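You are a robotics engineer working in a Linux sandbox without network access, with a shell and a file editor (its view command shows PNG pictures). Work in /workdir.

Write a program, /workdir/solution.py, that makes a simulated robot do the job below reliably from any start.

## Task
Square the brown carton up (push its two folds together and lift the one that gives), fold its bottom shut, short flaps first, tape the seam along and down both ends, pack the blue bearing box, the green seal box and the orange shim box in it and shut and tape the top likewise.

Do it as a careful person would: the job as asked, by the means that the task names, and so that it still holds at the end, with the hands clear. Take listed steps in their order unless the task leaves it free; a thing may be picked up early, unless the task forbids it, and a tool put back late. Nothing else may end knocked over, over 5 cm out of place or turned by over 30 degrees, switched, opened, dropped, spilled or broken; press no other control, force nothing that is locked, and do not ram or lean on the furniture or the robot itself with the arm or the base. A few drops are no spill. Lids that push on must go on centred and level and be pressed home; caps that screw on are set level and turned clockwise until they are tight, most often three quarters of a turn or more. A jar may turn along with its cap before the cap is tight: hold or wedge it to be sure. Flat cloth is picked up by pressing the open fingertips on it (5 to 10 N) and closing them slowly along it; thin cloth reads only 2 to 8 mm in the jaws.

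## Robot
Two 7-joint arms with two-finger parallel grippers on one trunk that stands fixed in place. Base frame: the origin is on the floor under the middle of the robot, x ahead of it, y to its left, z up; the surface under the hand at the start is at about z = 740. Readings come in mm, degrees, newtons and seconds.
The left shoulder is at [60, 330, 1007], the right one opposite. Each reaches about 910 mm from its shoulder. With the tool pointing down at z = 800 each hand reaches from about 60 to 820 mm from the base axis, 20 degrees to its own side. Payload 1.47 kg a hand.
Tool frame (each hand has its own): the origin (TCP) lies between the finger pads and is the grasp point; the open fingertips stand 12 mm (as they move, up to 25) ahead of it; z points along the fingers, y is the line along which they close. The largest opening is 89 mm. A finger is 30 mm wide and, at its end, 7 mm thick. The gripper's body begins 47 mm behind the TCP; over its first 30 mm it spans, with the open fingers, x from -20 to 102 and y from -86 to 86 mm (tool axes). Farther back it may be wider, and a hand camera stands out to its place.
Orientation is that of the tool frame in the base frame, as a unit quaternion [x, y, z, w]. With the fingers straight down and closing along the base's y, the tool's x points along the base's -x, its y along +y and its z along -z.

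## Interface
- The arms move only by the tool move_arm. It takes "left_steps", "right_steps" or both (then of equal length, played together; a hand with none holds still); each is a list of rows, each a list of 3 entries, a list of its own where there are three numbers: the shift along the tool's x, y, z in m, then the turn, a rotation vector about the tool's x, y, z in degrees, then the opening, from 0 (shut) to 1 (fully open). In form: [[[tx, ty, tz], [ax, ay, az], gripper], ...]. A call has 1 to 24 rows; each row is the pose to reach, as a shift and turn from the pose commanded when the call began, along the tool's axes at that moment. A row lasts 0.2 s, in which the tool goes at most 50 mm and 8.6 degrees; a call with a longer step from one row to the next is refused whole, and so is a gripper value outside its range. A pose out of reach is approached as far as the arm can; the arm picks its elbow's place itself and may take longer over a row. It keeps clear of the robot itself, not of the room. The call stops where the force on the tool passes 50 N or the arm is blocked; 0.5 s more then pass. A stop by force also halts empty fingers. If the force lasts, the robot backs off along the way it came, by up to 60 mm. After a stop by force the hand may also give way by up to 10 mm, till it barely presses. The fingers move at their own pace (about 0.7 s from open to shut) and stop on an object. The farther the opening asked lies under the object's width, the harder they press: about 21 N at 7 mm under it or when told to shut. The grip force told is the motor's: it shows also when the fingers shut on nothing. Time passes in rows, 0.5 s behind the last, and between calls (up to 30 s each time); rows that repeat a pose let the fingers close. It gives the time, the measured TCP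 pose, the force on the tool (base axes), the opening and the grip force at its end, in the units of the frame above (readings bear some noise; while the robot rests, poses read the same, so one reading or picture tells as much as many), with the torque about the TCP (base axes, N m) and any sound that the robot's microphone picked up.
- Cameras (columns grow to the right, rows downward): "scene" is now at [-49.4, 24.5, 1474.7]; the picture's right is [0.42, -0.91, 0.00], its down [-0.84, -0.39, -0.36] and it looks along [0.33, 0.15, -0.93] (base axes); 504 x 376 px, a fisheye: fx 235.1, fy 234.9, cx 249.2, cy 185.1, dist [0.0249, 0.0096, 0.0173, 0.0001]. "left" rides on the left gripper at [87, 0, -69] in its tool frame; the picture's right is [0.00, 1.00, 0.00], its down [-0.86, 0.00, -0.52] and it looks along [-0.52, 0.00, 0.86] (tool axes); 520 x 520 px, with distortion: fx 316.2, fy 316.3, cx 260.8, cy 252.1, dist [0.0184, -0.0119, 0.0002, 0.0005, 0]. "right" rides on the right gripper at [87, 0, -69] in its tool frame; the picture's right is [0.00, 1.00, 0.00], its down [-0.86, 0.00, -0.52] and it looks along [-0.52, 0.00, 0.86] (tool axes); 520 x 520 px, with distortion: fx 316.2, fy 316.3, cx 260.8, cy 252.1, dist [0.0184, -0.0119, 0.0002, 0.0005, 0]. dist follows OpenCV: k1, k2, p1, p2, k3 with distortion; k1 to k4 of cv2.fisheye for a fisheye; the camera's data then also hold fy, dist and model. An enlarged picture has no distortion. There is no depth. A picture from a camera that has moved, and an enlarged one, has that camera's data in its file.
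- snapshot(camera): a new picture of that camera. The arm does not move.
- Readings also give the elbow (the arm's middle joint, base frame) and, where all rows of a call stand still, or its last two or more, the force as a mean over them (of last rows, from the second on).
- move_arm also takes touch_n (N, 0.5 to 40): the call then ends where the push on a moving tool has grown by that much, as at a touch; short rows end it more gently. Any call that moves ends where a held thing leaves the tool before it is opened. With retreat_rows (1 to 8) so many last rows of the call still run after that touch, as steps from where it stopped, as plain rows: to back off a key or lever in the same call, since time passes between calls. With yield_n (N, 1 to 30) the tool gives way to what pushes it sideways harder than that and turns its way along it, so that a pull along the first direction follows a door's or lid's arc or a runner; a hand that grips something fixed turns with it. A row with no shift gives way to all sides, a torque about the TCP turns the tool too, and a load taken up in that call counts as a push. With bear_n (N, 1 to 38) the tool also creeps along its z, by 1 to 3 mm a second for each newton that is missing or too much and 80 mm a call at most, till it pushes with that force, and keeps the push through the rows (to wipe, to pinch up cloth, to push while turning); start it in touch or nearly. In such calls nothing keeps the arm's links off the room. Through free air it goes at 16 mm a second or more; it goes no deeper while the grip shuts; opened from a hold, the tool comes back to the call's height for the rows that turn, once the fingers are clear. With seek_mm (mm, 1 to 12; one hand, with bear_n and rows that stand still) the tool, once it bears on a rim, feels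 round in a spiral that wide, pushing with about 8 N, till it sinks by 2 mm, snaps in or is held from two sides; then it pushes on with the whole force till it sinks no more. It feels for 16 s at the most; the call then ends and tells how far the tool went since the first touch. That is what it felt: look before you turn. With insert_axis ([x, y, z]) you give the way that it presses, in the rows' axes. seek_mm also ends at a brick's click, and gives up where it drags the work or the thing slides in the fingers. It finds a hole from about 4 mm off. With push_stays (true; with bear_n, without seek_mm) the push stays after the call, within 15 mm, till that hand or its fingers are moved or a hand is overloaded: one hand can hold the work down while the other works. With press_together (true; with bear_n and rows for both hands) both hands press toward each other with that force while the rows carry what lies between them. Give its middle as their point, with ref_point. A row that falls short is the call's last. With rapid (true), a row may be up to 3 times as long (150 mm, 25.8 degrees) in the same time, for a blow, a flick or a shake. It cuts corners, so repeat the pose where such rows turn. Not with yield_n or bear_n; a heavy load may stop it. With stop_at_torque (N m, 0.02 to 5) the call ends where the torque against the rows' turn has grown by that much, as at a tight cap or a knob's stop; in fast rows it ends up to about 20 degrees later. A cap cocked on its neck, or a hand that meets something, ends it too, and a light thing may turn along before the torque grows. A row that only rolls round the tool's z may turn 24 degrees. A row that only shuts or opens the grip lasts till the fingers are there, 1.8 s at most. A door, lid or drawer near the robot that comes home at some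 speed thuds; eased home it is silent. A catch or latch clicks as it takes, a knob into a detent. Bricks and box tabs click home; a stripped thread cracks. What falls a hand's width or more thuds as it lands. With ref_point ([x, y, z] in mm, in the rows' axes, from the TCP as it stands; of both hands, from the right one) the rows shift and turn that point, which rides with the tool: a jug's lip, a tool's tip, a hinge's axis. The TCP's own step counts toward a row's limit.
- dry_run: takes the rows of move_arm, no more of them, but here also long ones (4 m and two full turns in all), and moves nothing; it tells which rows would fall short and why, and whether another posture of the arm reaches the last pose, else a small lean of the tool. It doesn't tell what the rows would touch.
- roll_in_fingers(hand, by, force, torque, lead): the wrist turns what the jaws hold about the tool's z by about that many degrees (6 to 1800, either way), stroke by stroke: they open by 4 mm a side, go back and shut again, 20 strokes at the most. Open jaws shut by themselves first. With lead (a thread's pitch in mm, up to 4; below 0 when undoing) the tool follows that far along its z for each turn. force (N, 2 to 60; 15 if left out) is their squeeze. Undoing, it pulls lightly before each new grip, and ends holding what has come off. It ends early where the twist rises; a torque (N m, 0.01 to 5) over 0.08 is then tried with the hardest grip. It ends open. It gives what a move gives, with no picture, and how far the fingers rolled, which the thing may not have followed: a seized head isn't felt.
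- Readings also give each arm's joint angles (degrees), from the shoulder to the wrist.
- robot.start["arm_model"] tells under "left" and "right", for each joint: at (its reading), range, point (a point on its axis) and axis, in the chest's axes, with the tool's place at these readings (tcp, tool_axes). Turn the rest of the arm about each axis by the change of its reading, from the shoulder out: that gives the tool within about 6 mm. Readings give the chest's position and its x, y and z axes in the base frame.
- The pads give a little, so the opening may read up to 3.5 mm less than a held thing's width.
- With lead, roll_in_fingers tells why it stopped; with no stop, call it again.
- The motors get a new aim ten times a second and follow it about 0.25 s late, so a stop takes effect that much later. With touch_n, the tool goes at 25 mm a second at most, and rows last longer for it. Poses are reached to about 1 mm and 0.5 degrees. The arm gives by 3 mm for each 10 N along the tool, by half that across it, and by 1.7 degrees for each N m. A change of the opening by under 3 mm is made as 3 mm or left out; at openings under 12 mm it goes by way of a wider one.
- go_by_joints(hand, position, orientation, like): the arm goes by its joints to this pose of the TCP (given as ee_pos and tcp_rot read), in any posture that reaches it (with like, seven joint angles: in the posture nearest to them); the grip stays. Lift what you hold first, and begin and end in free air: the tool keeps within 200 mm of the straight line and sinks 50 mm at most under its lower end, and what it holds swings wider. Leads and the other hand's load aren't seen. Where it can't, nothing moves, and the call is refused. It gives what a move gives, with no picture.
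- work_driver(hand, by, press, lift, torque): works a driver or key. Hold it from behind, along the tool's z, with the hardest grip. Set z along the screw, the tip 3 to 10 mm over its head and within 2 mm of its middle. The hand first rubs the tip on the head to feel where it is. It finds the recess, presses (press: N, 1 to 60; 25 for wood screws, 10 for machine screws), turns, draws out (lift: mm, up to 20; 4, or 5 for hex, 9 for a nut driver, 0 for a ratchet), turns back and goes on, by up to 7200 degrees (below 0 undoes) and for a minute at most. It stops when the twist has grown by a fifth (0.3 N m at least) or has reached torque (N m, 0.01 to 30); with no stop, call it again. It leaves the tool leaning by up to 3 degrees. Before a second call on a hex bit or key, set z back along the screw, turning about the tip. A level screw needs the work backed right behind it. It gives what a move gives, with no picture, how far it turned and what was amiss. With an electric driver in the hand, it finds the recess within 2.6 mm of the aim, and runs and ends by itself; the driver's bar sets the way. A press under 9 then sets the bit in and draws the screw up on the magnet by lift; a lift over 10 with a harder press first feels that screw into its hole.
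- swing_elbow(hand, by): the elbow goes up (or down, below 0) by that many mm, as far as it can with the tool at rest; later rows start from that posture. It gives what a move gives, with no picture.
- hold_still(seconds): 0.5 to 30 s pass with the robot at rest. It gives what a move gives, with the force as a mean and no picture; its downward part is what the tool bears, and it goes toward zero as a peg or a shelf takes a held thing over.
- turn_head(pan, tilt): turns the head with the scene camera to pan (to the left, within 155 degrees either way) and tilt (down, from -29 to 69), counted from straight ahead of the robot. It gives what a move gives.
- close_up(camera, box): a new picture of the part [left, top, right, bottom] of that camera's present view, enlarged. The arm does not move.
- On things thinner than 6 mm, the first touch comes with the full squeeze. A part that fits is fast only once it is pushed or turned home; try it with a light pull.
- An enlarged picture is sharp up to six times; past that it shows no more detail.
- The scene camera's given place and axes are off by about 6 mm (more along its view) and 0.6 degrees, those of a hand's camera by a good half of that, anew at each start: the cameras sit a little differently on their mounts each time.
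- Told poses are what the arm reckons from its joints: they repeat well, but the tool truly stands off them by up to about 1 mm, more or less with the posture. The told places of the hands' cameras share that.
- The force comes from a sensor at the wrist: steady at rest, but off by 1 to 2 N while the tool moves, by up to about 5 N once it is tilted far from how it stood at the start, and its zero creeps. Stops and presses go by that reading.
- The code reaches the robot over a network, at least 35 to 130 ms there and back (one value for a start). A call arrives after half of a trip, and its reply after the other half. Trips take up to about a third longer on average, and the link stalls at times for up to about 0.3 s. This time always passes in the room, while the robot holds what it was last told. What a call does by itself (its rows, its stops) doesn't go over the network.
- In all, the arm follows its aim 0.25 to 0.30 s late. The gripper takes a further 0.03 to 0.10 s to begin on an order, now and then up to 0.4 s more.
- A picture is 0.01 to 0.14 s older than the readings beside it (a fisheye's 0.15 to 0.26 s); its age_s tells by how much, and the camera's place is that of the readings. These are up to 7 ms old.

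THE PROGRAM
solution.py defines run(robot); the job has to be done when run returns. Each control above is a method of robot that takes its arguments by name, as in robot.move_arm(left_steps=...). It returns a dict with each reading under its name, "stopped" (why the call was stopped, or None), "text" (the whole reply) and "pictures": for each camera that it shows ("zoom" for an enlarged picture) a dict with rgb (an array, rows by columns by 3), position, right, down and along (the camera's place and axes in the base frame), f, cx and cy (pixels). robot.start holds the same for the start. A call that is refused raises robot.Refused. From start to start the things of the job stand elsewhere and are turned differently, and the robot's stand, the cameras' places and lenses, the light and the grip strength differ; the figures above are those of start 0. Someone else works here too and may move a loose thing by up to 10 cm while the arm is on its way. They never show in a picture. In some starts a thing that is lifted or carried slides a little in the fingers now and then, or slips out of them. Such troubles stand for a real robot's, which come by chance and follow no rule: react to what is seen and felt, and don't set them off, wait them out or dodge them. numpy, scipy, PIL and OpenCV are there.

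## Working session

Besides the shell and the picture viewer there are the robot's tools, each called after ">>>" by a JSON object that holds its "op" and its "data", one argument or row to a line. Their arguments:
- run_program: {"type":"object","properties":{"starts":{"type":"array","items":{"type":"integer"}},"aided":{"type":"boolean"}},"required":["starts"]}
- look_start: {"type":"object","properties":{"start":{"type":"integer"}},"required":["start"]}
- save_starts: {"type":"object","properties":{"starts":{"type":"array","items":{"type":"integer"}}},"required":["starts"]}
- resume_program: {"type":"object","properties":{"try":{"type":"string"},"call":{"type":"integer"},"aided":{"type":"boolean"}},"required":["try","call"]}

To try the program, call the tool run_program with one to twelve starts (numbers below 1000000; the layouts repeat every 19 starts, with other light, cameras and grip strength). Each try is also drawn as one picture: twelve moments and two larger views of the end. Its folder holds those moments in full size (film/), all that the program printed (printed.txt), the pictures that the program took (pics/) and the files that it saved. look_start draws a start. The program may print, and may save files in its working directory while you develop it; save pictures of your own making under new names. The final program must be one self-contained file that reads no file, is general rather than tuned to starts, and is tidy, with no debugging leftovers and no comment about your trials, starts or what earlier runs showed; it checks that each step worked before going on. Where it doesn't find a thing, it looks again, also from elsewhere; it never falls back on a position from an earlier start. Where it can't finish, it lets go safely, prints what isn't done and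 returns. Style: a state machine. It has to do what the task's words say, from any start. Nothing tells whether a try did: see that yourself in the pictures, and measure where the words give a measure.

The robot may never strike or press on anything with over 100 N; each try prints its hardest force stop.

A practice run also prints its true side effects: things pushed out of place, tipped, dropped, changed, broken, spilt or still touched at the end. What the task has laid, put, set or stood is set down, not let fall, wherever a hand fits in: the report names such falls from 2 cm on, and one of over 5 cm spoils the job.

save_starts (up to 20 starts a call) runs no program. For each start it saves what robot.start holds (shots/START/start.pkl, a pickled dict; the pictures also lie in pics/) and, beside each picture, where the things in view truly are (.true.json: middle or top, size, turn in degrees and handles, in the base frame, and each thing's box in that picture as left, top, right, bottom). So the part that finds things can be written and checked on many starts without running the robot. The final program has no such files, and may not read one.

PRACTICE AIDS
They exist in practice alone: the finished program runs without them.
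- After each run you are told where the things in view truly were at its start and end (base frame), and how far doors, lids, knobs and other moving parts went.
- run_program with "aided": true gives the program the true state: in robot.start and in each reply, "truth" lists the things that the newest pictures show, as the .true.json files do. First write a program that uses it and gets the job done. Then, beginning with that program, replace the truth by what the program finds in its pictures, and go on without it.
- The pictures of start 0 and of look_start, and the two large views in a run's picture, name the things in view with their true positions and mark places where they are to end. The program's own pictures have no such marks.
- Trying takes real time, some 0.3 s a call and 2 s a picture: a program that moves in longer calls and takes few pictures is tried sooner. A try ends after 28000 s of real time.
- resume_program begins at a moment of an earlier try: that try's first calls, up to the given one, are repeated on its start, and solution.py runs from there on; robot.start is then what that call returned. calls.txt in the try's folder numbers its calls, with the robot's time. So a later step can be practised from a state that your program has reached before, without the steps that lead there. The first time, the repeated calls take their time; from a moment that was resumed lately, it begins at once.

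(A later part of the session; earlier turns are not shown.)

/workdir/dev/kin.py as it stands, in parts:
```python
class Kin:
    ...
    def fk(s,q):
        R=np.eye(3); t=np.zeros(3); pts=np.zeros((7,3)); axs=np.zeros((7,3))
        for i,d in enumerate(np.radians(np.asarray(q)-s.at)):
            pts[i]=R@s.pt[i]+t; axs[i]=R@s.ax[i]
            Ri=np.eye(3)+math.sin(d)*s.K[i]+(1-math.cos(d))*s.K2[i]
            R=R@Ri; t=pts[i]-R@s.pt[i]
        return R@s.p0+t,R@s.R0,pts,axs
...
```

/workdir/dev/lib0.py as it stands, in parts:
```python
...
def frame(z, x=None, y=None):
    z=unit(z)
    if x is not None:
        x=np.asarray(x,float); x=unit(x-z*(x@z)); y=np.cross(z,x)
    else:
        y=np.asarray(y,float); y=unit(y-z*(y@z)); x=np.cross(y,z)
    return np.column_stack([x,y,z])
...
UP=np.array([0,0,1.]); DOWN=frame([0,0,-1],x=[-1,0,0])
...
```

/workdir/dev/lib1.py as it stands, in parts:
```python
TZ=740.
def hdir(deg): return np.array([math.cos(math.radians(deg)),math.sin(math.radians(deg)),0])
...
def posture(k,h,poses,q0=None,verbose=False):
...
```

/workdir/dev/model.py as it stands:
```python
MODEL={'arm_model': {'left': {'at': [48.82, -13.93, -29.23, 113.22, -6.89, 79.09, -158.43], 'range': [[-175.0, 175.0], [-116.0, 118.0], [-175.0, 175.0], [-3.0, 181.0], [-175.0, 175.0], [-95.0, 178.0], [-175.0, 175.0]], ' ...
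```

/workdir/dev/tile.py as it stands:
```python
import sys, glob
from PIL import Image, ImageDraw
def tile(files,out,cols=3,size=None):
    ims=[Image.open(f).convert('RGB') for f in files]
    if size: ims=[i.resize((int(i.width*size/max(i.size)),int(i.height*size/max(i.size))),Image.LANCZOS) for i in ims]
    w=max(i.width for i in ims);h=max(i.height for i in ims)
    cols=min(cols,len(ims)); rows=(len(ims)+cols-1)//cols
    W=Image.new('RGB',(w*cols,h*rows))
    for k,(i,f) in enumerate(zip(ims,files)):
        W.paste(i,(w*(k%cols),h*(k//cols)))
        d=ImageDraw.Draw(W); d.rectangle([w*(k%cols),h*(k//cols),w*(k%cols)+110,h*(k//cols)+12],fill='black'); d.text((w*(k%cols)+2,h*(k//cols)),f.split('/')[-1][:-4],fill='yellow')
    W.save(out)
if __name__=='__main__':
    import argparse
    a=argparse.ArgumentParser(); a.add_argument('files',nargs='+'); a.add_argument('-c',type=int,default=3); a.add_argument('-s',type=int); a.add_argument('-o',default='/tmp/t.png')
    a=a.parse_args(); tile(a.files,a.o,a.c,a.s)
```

>>> {"op": "run_program", "data": {
  "starts": [14],
  "aided": true
}}

```text
start 14: the program ran to its end; ended at 24 s after 20 calls; force stops 0; side effects: sp carton right is still touched; sp carton back is still touched; sp carton left is still touched; picture: runs/004_start14/film.png
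truly, at the start (base frame, mm): brown carton middle [520.0, -17.0, 742.0], turned -88.0 degrees; blue bearing box middle [411.0, 273.0, 758.0], turned 81.0 degrees; brown carton inside top [478.0, -19.0, 818.0], turned -88.0 degrees; green seal box middle [598.0, 271.0, 750.0], turned 84.0 degrees; orange shim box middle [378.0, 175.0, 752.0], turned 175.0 degrees; brown carton back wall middle [526.0, -167.0, 751.0], turned to 178.0 degrees (shut 90.0, open 0.0); brown carton back top flap middle [612.0, -164.0, 751.0], turned to 0.0 degrees (shut 90.0, open 0.0); brown carton back bottom flap middle [440.0, -171.0, 751.0], turned to 0.0 degrees (shut 90.0, open 0.0); brown carton front top flap middle [606.0, -14.0, 742.0], turned to 0.0 degrees (shut 90.0, open 0.0); brown carton left wall middle [518.0, 18.0, 748.0], turned to 2.0 degrees (shut 90.0, open 0.0); brown carton front bottom flap middle [433.0, -21.0, 742.0], turned to 0.0 degrees (shut 90.0, open 0.0); brown carton left top flap middle [601.0, 21.0, 748.0], turned to 0.0 degrees (shut 90.0, open 0.0); brown carton left bottom flap middle [436.0, 14.0, 748.0], turned to 0.0 degrees (shut 90.0, open 0.0); carton leaflet middle [822.0, -24.0, 873.0], turned -75.0 degrees; red tape gun middle [534.0, -492.0, 769.0], turned 1.0 degrees
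truly, at the end (base frame, mm): brown carton middle [520.0, -12.0, 742.0], turned -88.0 degrees; blue bearing box middle [411.0, 273.0, 758.0], turned 81.0 degrees; brown carton inside top [478.0, -14.0, 818.0], turned -88.0 degrees; green seal box middle [598.0, 271.0, 750.0], turned 84.0 degrees; orange shim box middle [378.0, 175.0, 752.0], turned 175.0 degrees; brown carton left wall middle [518.0, 23.0, 748.0], turned to 2.0 degrees (shut 90.0, open 0.0); brown carton right wall middle [527.0, -197.0, 744.0], turned to 2.0 degrees (shut 90.0, open 0.0); brown carton left top flap middle [601.0, 26.0, 748.0], turned to 0.0 degrees (shut 90.0, open 0.0); brown carton left bottom flap middle [436.0, 19.0, 748.0], turned to 0.0 degrees (shut 90.0, open 0.0); brown carton right bottom flap middle [445.0, -201.0, 744.0], turned to -0.0 degrees (shut 90.0, open 0.0); brown carton right top flap middle [610.0, -194.0, 744.0], turned to -0.0 degrees (shut 90.0, open 0.0); brown carton back wall middle [526.0, -162.0, 751.0], turned to 178.0 degrees (shut 90.0, open 0.0); brown carton front top flap middle [606.0, -9.0, 742.0], turned to 0.0 degrees (shut 90.0, open 0.0); brown carton front bottom flap middle [434.0, -16.0, 742.0], turned to 0.0 degrees (shut 90.0, open 0.0); brown carton back bottom flap middle [440.0, -166.0, 751.0], turned to 0.0 degrees (shut 90.0, open 0.0); brown carton back top flap middle [612.0, -159.0, 751.0], turned to 0.0 degrees (shut 90.0, open 0.0)
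truly, parts that move: brown carton back wall turns from 90 (shut) to 0 (open) degrees: 178 at the start, 178 to 178 on the way, 178 at the end; brown carton back top flap turns from 90 (shut) to 0 (open) degrees: 0 at the start, 0 to 0 on the way, 0 at the end; brown carton back bottom flap turns from 90 (shut) to 0 (open) degrees: 0 at the start, 0 to 0 on the way, 0 at the end; brown carton front top flap turns from 90 (shut) to 0 (open) degrees: 0 at the start, 0 to 0 on the way, 0 at the end; brown carton left wall turns from 90 (shut) to 0 (open) degrees: 2 at the start, 2 to 2 on the way, 2 at the end; brown carton front bottom flap turns from 90 (shut) to 0 (open) degrees: 0 at the start, 0 to 0 on the way, 0 at the end; brown carton left top flap turns from 90 (shut) to 0 (open) degrees: 0 at the start, 0 to 0 on the way, 0 at the end; brown carton left bottom flap turns from 90 (shut) to 0 (open) degrees: 0 at the start, 0 to 0 on the way, 0 at the end
, -0.2] M=[0.05, -0.05, 0.0] w=0.0 gf=22.6 q=[-18, 32, 42, 121, -24, 36, -129] 
[14] t=20.7 move right p=[ 529.3 -292.   766.5] err=[0.42 0.21 0.3 ] a=0.0 F=[0.1, 0.2, 0.0] M=[-0.01, 0.02, -0.01] w=0.0 gf=22.3 q=[-76, 68, 74, 123, -54, 52, -153] 
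      left joints allow a turn about the tool's z of: [70.0, -360.0] | right joints allow a turn about the tool's z of: [360.0, -30.0] | hardest press of base, trunk or arm so far: 51 N | stops so far: 1
   STATE  bB=0 bT=0 bw=178 fB=0 fT=0 lB=0 lT=0 lw=2 ([520.0, -17.0, 742.0], -88.0, 0) [478.0, -19.0, 818.0]
[15] t=21.7 move left p=[515.7 109.7 767.3] err=[ 0.27  0.49 -0.1 ] a=0.2 F=[-0.4, 0.0, -0.3] M=[-0.01, -0.05, 0.01] w=0.0 gf=23.1 q=[-17, 32, 42, 120, -24, 36, -129] 
[15] t=21.7 move right p=[ 529.5 -289.   766.7] err=[0.73 0.21 0.5 ] a=0.0 F=[0.0, -0.4, 0.0] M=[0.03, -0.01, -0.03] w=0.0 gf=22.5 q=[-75, 68, 74, 123, -55, 52, -153] 
      left joints allow a turn about the tool's z of: [70.0, -360.0] | right joints allow a turn about the tool's z of: [360.0, -30.0] | hardest press of base, trunk or arm so far: 51 N | stops so far: 1
   STATE  bB=0 bT=0 bw=178 fB=0 fT=0 lB=0 lT=0 lw=2 ([520.0, -14.0, 742.0], -88.0, 0) [478.0, -16.0, 818.0]
[16] t=22.7 move left p=[515.7 107.7 767.5] err=[0.17 1.49 0.1 ] a=0.1 F=[-0.1, 2.5, 0.1] M=[0.02, -0.03, -0.03] w=0.0 gf=23.3 q=[-17, 33, 42, 120, -24, 36, -129] 
[16] t=22.7 move right p=[ 529.7 -287.3  766.3] err=[ 1.03 -1.09  0.1 ] a=0.2 F=[0.9, -2.2, 0.8] M=[-0.03, 0.04, 0.0] w=0.0 gf=22.7 q=[-75, 68, 74, 123, -55, 51, -152] 
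      left joints allow a turn about the tool's z of: [70.0, -360.0] | right joints allow a turn about the tool's z of: [360.0, -30.0] | hardest press of base, trunk or arm so far: 51 N | stops so far: 1
   STATE  bB=0 bT=0 bw=178 fB=0 fT=0 lB=0 lT=0 lw=2 ([520.0, -13.0, 742.0], -88.0, 0) [478.0, -14.0, 819.0]
[17] t=23.7 move left p=[515.8 106.9 767.1] err=[ 0.16  3.69 -0.3 ] a=0.4 F=[-1.4, 6.4, 0.9] M=[0.08, -0.06, -0.09] w=0.0 gf=22.5 q=[-16, 33, 41, 120, -24, 37, -128] 
[17] t=23.7 move right p=[ 529.4 -286.6  766.3] err=[ 0.84 -3.39  0.1 ] a=0.3 F=[0.5, -5.9, 0.4] M=[-0.05, 0.07, 0.0] w=0.0 gf=22.5 q=[-75, 68, 74, 123, -55, 51, -152] 
      left joints allow a turn about the tool's z of: [70.0, -360.0] | right joints allow a turn about the tool's z of: [360.0, -30.0] | hardest press of base, trunk or arm so far: 51 N | stops so far: 1
   STATE  bB=0 bT=0 bw=178 fB=0 fT=0 lB=0 lT=0 lw=2 ([520.0, -12.0, 742.0], -88.0, 0) [478.0, -14.0, 818.0]
```

```bash
cd /workdir; cut -c1-330 runs/004_start14/printed.txt | head -40;  python3 dev/tile.py $(ls runs/004_start14/pics/*.png | grep -v 000_) -c 2
```

```text
[2] t=5.1 joints left p=[515.6 180.1 840.9] err=[0. 0. 0.] a=0.0 F=[-0.5, -0.5, -0.1] M=[0.08, -0.08, 0.0] w=88.8 gf=0.1 q=[-34, 19, 52, 124, -11, 44, -144] stopped (left hand): the arm was blocked (forearm on something outside); the commanded pose is now the measured one
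[3] t=6.9 joints right p=[ 530.1 -307.1  890.1] err=[-0.04  0.29  0.44] a=0.4 F=[0.1, -0.2, 0.4] M=[-0.02, 0.03, -0.02] w=88.8 gf=0.1 q=[-82, 63, 91, 120, -42, 65, -155] 
[4] t=9.3 move left p=[515.6 180.3 840.9] err=[0.  0.2 0. ] a=0.1 F=[0.0, -0.4, -0.4] M=[0.05, -0.01, 0.0] w=0.0 gf=22.1 q=[-34, 19, 52, 125, -11, 44, -144] 
[4] t=9.3 move right p=[ 530.1 -307.2  889.4] err=[-0.04  0.19 -0.26] a=0.2 F=[0.4, -0.3, 0.2] M=[0.03, 0.07, 0.01] w=0.0 gf=23.0 q=[-83, 63, 91, 120, -42, 65, -155] 
      left joints allow a turn about the tool's z of: [60.0, -330.0] | right joints allow a turn about the tool's z of: [360.0, -30.0] | hardest press of base, trunk or arm so far: 51 N | stops so far: 1
[5] t=10.5 move left p=[515.5 127.2 793.2] err=[ 0.54 -0.05 -0.28] a=0.1 F=[-0.2, -0.4, -0.4] M=[0.04, -0.03, 0.0] w=0.0 gf=23.0 q=[-22, 28, 45, 122, -20, 39, -133] 
[5] t=10.5 move right p=[ 530.  -307.   794.4] err=[-0.14  0.39 -0.26] a=0.3 F=[0.3, 0.2, 0.4] M=[-0.04, 0.03, 0.02] w=0.0 gf=23.0 q=[-79, 67, 79, 122, -52, 56, -155] 
      left joints allow a turn about the tool's z of: [70.0, -360.0] | right joints allow a turn about the tool's z of: [360.0, -30.0] | hardest press of base, trunk or arm so far: 51 N | stops so far: 1
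[6] t=12.6 touchL left p=[514.8 127.2 765.4] err=[-0.16 -0.05 11.92] a=0.2 F=[-0.8, 0.0, 0.8] M=[0.02, -0.04, 0.0] w=0.0 gf=22.3 q=[-20, 32, 42, 122, -24, 35, -131] stopped in row 8 (left hand): the force on the tool changed by as much as was asked; the commanded pose now lies on the row's line, as far along as the tool got
      left joints allow a turn about the tool's z of: [70.0, -360.0] | hardest press of base, trunk or arm so far: 51 N | stops so far: 1 | stopped in row 8 (left hand): the force on the tool changed by as much as was asked; the commanded pose now lies on the row's line, as far along as the tool got
[7] t=14.8 touchR right p=[ 529.4 -307.2  764.2] err=[-0.74  0.19  9.54] a=0.2 F=[0.2, -0.4, 1.1] M=[-0.01, 0.08, 0.01] w=0.0 gf=23.0 q=[-77, 69, 74, 122, -54, 53, -155] stopped in row 8 (right hand): the force on the tool changed by as much as was asked; the commanded pose now lies on the row's line, as far along as the tool go
      right joints allow a turn about the tool's z of: [360.0, -20.0] | hardest press of base, trunk or arm so far: 51 N | stops so far: 1 | stopped in row 8 (right hand): the force on the tool changed by as much as was asked; the commanded pose now lies on the row's line, as far along as the tool got
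   STATE  bB=0 bT=0 bw=178 fB=0 fT=0 lB=0 lT=0 lw=2 ([520.0, -17.0, 742.0], -88.0, 0) [478.0, -19.0, 818.0]
[9] t=15.7 move left p=[514.9 127.6 767.3] err=[ 0.1  0.4 -0.1] a=0.0 F=[-0.1, 0.2, -0.2] M=[-0.04, -0.02, 0.01] w=0.0 gf=23.1 q=[-20, 31, 42, 122, -23, 36, -131] 
[9] t=15.7 move right p=[ 529.2 -307.3  766.5] err=[-0.2 -0.1  0.3] a=0.0 F=[0.3, 0.0, 0.2] M=[-0.01, 0.05, 0.01] w=0.0 gf=22.6 q=[-77, 69, 75, 122, -54, 53, -155] 
      left joints allow a turn about the tool's z of: [70.0, -360.0] | right joints allow a turn about the tool's z of: [360.0, -20.0] | hardest press of base, trunk or arm so far: 51 N | stops so far: 1
[10] t=16.7 move left p=[515.  124.4 767.4] err=[0.1 0.2 0. ] a=0.0 F=[-0.3, 0.1, -0.2] M=[-0.01, -0.05, 0.01] w=0.0 gf=22.9 q=[-19, 32, 42, 122, -23, 36, -131] 
[10] t=16.7 move right p=[ 529.4 -304.2  766.6] err=[0.1 0.  0.4] a=0.0 F=[0.4, -0.1, 0.3] M=[0.01, 0.06, 0.0] w=0.0 gf=23.1 q=[-77, 69, 75, 122, -54, 53, -155] 
      left joints allow a turn about the tool's z of: [70.0, -360.0] | right joints allow a turn about the tool's z of: [360.0, -30.0] | hardest press of base, trunk or arm so far: 51 N | stops so far: 1
   STATE  bB=0 bT=0 bw=178 fB=0 fT=0 lB=0 lT=0 lw=2 ([520.0, -17.0, 742.0], -88.0, 0) [478.0, -19.0, 818.0]
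[11] t=17.7 move left p=[515.1 121.1 767.5] err=[ 0.09 -0.1   0.1 ] a=0.0 F=[-0.1, -0.1, -0.2] M=[0.01, -0.02, 0.0] w=0.0 gf=23.2 q=[-19, 32, 42, 122, -24, 36, -130] 
[11] t=17.7 move right p=[ 529.2 -300.9  766.5] err=[0.01 0.3  0.3 ] a=0.0 F=[0.1, 0.2, -0.1] M=[-0.02, 0.03, -0.01] w=0.0 gf=22.7 q=[-76, 68, 75, 122, -54, 52, -154] 
      left joints allow a turn about the tool's z of: [70.0, -360.0] | right joints allow a turn about the tool's z of: [360.0, -30.0] | hardest press of base, trunk or arm so far: 51 N | stops so far: 1
   STATE  bB=0 bT=0 bw=178 fB=0 fT=0 lB=0 lT=0 lw=2 ([520.0, -17.0, 742.0], -88.0, 0) [478.0, -19.0, 818.0]
[12] t=18.7 move left p=[515.  118.1 767.6] err=[-0.11 -0.11  0.2 ] a=0.0 F=[-0.2, -0.1, -0.3] M=[0.01, -0.03, 0.0] w=0.0 gf=23.0 q=[-18, 32, 42, 121, -24, 36, -130] 
[12] t=18.7 move right p=[ 529.2 -298.   766.4] err=[0.11 0.21 0.2 ] a=0.0 F=[0.1, -0.3, -0.2] M=[0.06, 0.02, -0.01] w=0.0 gf=22.8 q=[-76, 68, 74, 123, -54, 52, -154] 
      left joints allow a turn about the tool's z of: [70.0, -360.0] | right joints allow a turn about the tool's z of: [360.0, -30.0] | hardest press of base, trunk or arm so far: 51 N | stops so far: 1
   STATE  bB=0 bT=0 bw=178 fB=0 fT=0 lB=0 lT=0 lw=2 ([520.0, -17.0, 742.0], -88.0, 0) [478.0, -19.0, 818.0]
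[13] t=19.7 move left p=[514.9 116.1 767.4] err=[-0.32  0.89  0.  ] a=0.0 F=[-0.4, 0.1, -0.2] M=[-0.01, -0.06, 0.01] w=0.0 gf=22.9 q=[-18, 32, 42, 121, -24, 36, -130] 
[13] t=19.7 move right p=[ 529.2 -294.9  766.4] err=[0.22 0.31 0.2 ] a=0.0 F=[0.4, 0.1, -0.1] M=[0.01, 0.05, 0.0] w=0.0 gf=22.7 q=[-76, 68, 74, 123, -54, 52, -154] 
      left joints allow a turn about the tool's z of: [70.0, -360.0] | right joints allow a turn about the tool's z of: [360.0, -30.0] | hardest press of base, trunk or arm so far: 51 N | stops so far: 1
   STATE  bB=0 bT=0 bw=178 fB=0 fT=0 lB=0 lT=0 lw=2 ([520.0, -17.0, 742.0], -88.0, 0) [478.0, -19.0, 818.0]
[14] t=20.7 move left p=[515.6 112.7 767.2] err=[ 0.28  0.49 -0.2 ] a=0.2 F=[-0.3, -0.3, -0.2] M=[0.05, -0.05, 0.0] w=0.0 gf=22.6 q=[-18, 32, 42, 121, -24, 36, -129] 
[14] t=20.7 move right p=[ 529.3 -292.   766.5] err=[0.42 0.21 0.3 ] a=0.0 F=[0.1, 0.2, 0.0] M=[-0.01, 0.02, -0.01] w=0.0 gf=22.3 q=[-76, 68, 74, 123, -54, 52, -153] 
      left joints allow a turn about the tool's z of: [70.0, -360.0] | right joints allow a turn about the tool's z of: [360.0, -30.0] | hardest press of base, trunk or arm so far: 51 N | stops so far: 1
   STATE  bB=0 bT=0 bw=178 fB=0 fT=0 lB=0 lT=0 lw=2 ([520.0, -17.0, 742.0], -88.0, 0) [478.0, -19.0, 818.0]
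[15] t=21.7 move left p=[515.7 109.7 767.3] err=[ 0.27  0.49 -0.1 ] a=0.2 F=[-0.4, 0.0, -0.3] M=[-0.01, -0.05, 0.01] w=0.0 gf=23.1 q=[-17, 32, 42, 120, -24, 36, -129] 
[15] t=21.7 move right p=[ 529.5 -289.   766.7] err=[0.73 0.21 0.5 ] a=0.0 F=[0.0, -0.4, 0.0] M=[0.03, -0.01, -0.03] w=0.0 gf=22.5 q=[-75, 68, 74, 123, -55, 52, -153] 
      left joints allow a turn about the tool's z of: [70.0, -360.0] | right joints allow a turn about the tool's z of: [360.0, -30.0] | hardest press of base, trunk or arm so far: 51 N | stops so far: 1
   STATE  bB=0 bT=0 bw=178 fB=0 fT=0 lB=0 lT=0 lw=2 ([520.0, -14.0, 742.0], -88.0, 0) [478.0, -16.0, 818.0]
```

View /tmp/t.png

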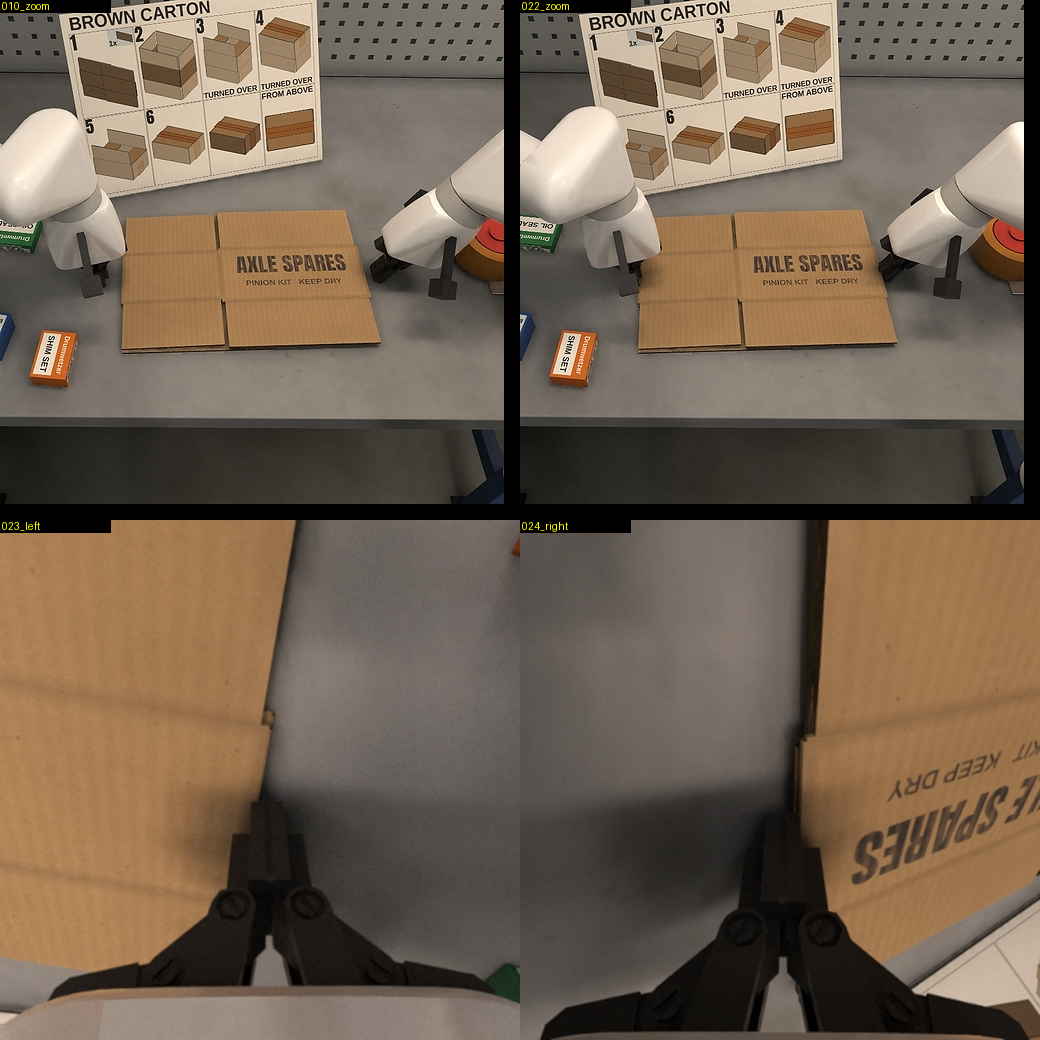

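View /workdir/runs/004_start14/film.png

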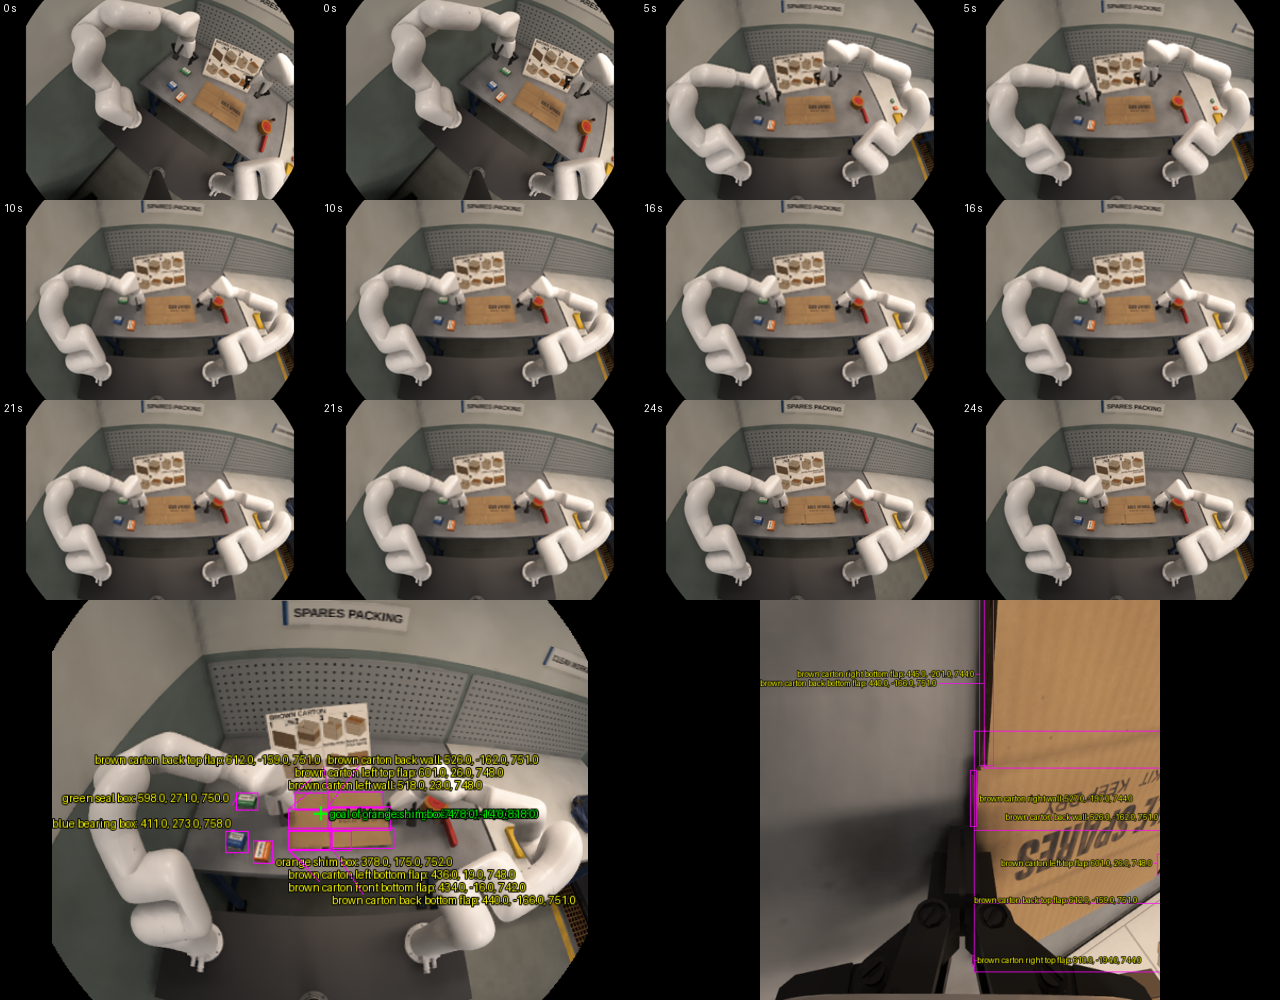

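```bash
cd /workdir/dev; cat > cam.py <<'EOF'
def ray(pic,uv):
    uv=np.asarray(uv,float).reshape(-1,2)
    K=np.array([[pic['f'],0,pic['cx']],[0,pic.get('fy',pic['f']),pic['cy']],[0,0,1]])
    if pic.get('model')=='fisheye': n=cv2.fisheye.undistortPoints(uv[:,None],K,np.array(pic['dist'],float))[:,0]
    elif pic.get('model'): n=cv2.undistortPoints(uv[:,None],K,np.array(pic['dist'],float))[:,0]
    else: n=(uv-K[:2,2])/[K[0,0],K[1,1]]
    return n[:,:1]*np.array(pic['right'])+n[:,1:]*np.array(pic['down'])+np.array(pic['along'])
def on_plane(pic,uv,z):
    d=ray(pic,uv); o=np.array(pic['position'],float)
    return o+d*((z-o[2])/d[:,2:])
def project(pic,P):
    P=np.asarray(P,float).reshape(-1,3)-np.array(pic['position'])
    c=P@np.column_stack([pic['right'],pic['down'],pic['along']])
    n=c[:,:2]/np.maximum(c[:,2:],1e-3)
    r=np.linalg.norm(n,axis=1,keepdims=True)+1e-9
    if pic.get('model')=='fisheye':
        k=pic['dist']; t=np.arctan(r); n=n/r*t*(1+k[0]*t**2+k[1]*t**4+k[2]*t**6+k[3]*t**8)
    elif pic.get('model'):
        k=pic['dist']; r2=np.minimum(r*r,2.5); x,y=n[:,:1],n[:,1:]
        n=n*(1+k[0]*r2+k[1]*r2*r2)+np.hstack([2*k[2]*x*y+k[3]*(r2+2*x*x),k[2]*(r2+2*y*y)+2*k[3]*x*y])
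    return n*[pic['f'],pic.get('fy',pic['f'])]+[pic['cx'],pic['cy']]
def load_pic(path):
    p=json.load(open(path[:-4]+'.json')); p['rgb']=np.array(Image.open(path).convert('RGB')); return p
def topview(pic,z,x0=150,x1=1150,y0=-800,y1=800,s=2.0):
    xs=np.arange(x1,x0,-s); ys=np.arange(y1,y0,-s)
    X,Y=np.meshgrid(xs,ys,indexing='ij')
    uv=project(pic,np.c_[X.ravel(),Y.ravel(),np.full(X.size,z)]).astype(np.float32)
    return cv2.remap(pic['rgb'],uv[:,0].reshape(X.shape),uv[:,1].reshape(X.shape),cv2.INTER_LINEAR)
EOF
cat > t.py <<'EOF'
for f in 'lib0 kin cam'.split(): exec(open(f'/workdir/dev/{f}.py').read())
W=Image.new('RGB',(500*4,313*5))
for i in range(19):
    p=load_pic(f'/workdir/shots/{i}/pics/000_scene.png')
    im=topview(p,740,s=3.2).copy()
    for x in range(200,1150,200):
        cv2.line(im,(0,int((1150-x)/3.2)),(500,int((1150-x)/3.2)),(255,255,0),1); cv2.putText(im,str(x),(0,int((1150-x)/3.2)),0,0.35,(255,255,0))
    for y in range(-600,800,300):
        cv2.line(im,(int((800-y)/3.2),0),(int((800-y)/3.2),320),(255,255,0),1); cv2.putText(im,str(y),(int((800-y)/3.2),310),0,0.35,(255,255,0))
    cv2.putText(im,str(i),(5,20),0,0.7,(255,0,0),2)
    W.paste(Image.fromarray(im),(500*(i%4),313*(i//4)))
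W.save('/tmp/all.png')
EOF
python3 t.py
```

```text
(no output)
```

View /tmp/all.png

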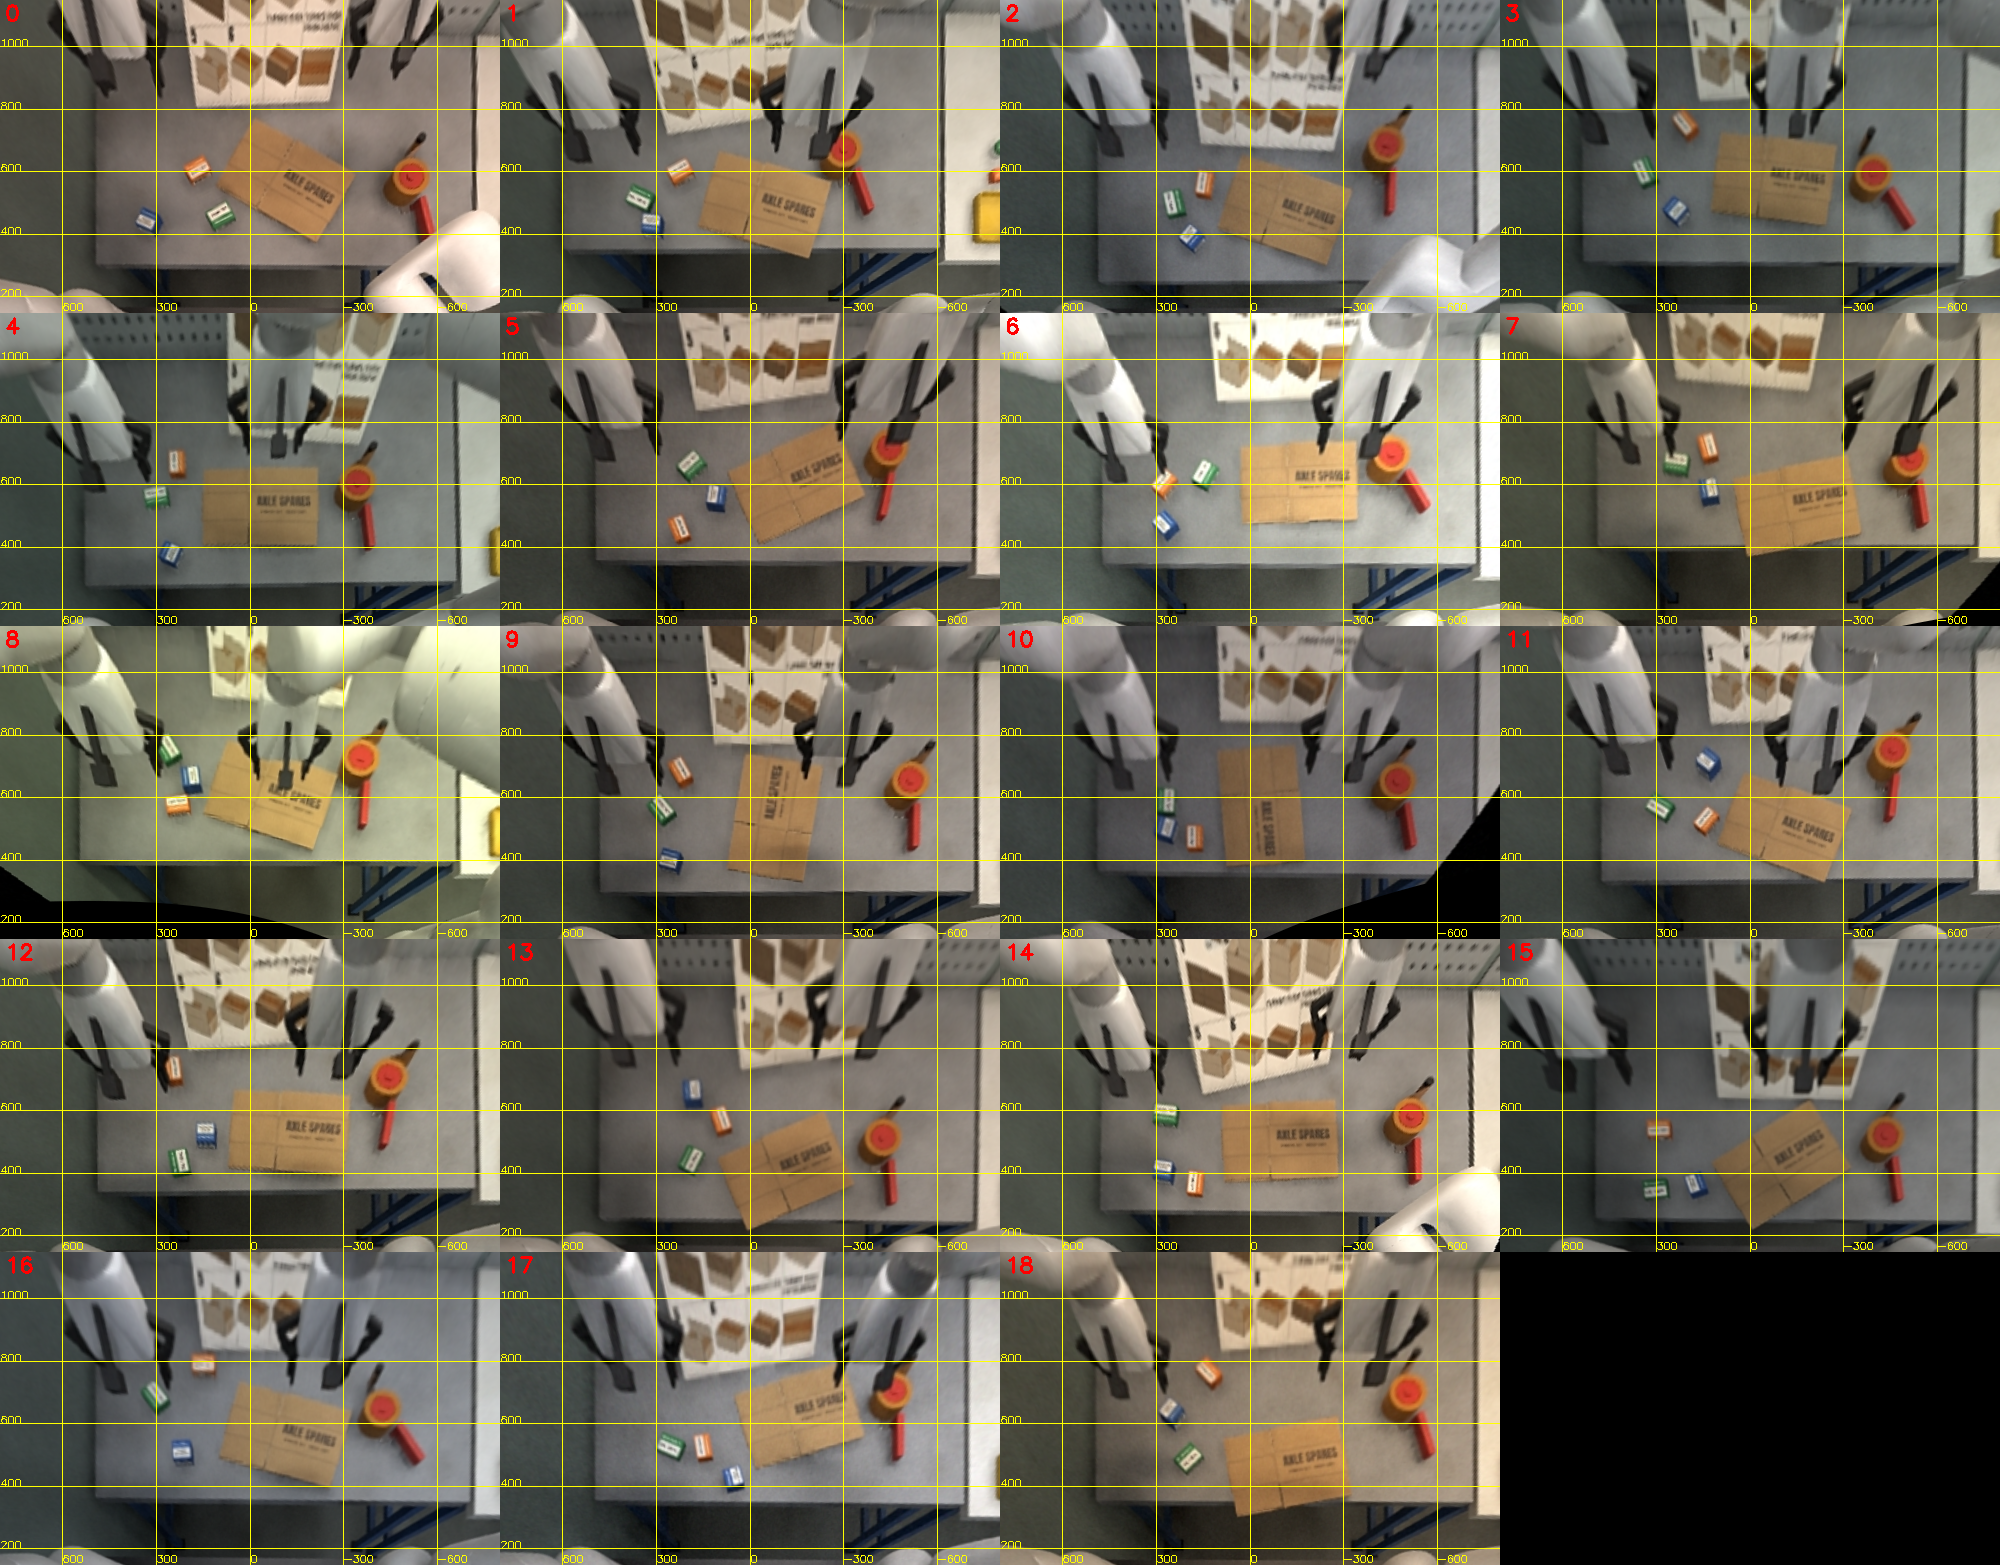

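```bash
cd /workdir/dev; cat > t.py <<'EOF'
for f in 'lib0 kin cam model lib1'.split(): exec(open(f'/workdir/dev/{f}.py').read())
k=Kin(MODEL,'left')
for q in [[40.4, -13.9, -28.6, 126.2, -7.2, 66.2, -164.6],[-34, 19, 52, 124, -11, 44, -144],[-17, 33, 42, 120, -24, 36, -129]]:
    p,R,pts,axs=k.fk(q); print(p,R[:,2]); print(pts)
c=np.array([520,-17,TZ]); u=hdir(-88); v=np.cross(UP,u)
RL=frame(u*math.sin(math.radians(35))-UP*math.cos(math.radians(35)),x=-v)
pl=c-u*110-u*20+UP*8-RL[:,2]*25
print(pl+UP*120)
print(posture(k,'left',[(pl+UP*120,RL),(pl,RL)],np.array([40.4, -13.9, -28.6, 126.2, -7.2, 66.2, -164.6]),True))
EOF
python3 t.py; python3 tile.py ../shots/14/pics/000_scene.png ../shots/7/pics/000_scene.png ../shots/10/pics/000_scene.png ../runs/004_start14/film/02_5s.png -c 2 -s 900; ls ../runs/004_start14/film
```

```text
[465.01 263.06 988.04] [ 0. -0. -1.]
[[  60.2   329.9  1007.  ]
 [  60.2   329.9  1007.  ]
 [   6.54  375.52 1291.44]
 [  56.93  365.65 1302.48]
 [ 391.54  283.45 1234.87]
 [ 391.54  283.45 1234.87]
 [ 464.92  263.17 1137.84]]
[518.5  173.86 844.79] [-0.03 -0.12 -0.99]
[[  60.2   329.9  1007.  ]
 [  60.2   329.9  1007.  ]
 [ 139.27  383.21 1284.08]
 [ 187.75  365.99 1273.51]
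 [ 455.6   235.61 1087.64]
 [ 455.6   235.61 1087.64]
 [ 522.41  192.44  993.38]]
[515.84 102.77 767.91] [-0.03 -0.13 -0.99]
[[  60.2   329.9  1007.  ]
 [  60.2   329.9  1007.  ]
 [ 212.79  376.54 1252.78]
 [ 254.35  352.49 1231.49]
 [ 465.67  182.48 1008.47]
 [ 465.67  182.48 1008.47]
 [ 520.97  121.86  916.4 ]]
[514.96 127.25 888.48]
posture (np.float64(-100.51203426970376), array([ -66.52,   50.42,   84.54,  129.36,  -27.2 ,   37.24, -146.54]), np.float64(25.6059860640093), np.float64(1153.3343155092423))
[ -66.52   50.42   84.54  129.36  -27.2    37.24 -146.54]
00_0s.png
01_0s.png
02_5s.png
03_5s.png
04_10s.png
05_10s.png
06_16s.png
07_16s.png
08_21s.png
09_21s.png
10_24s.png
11_24s.png
```

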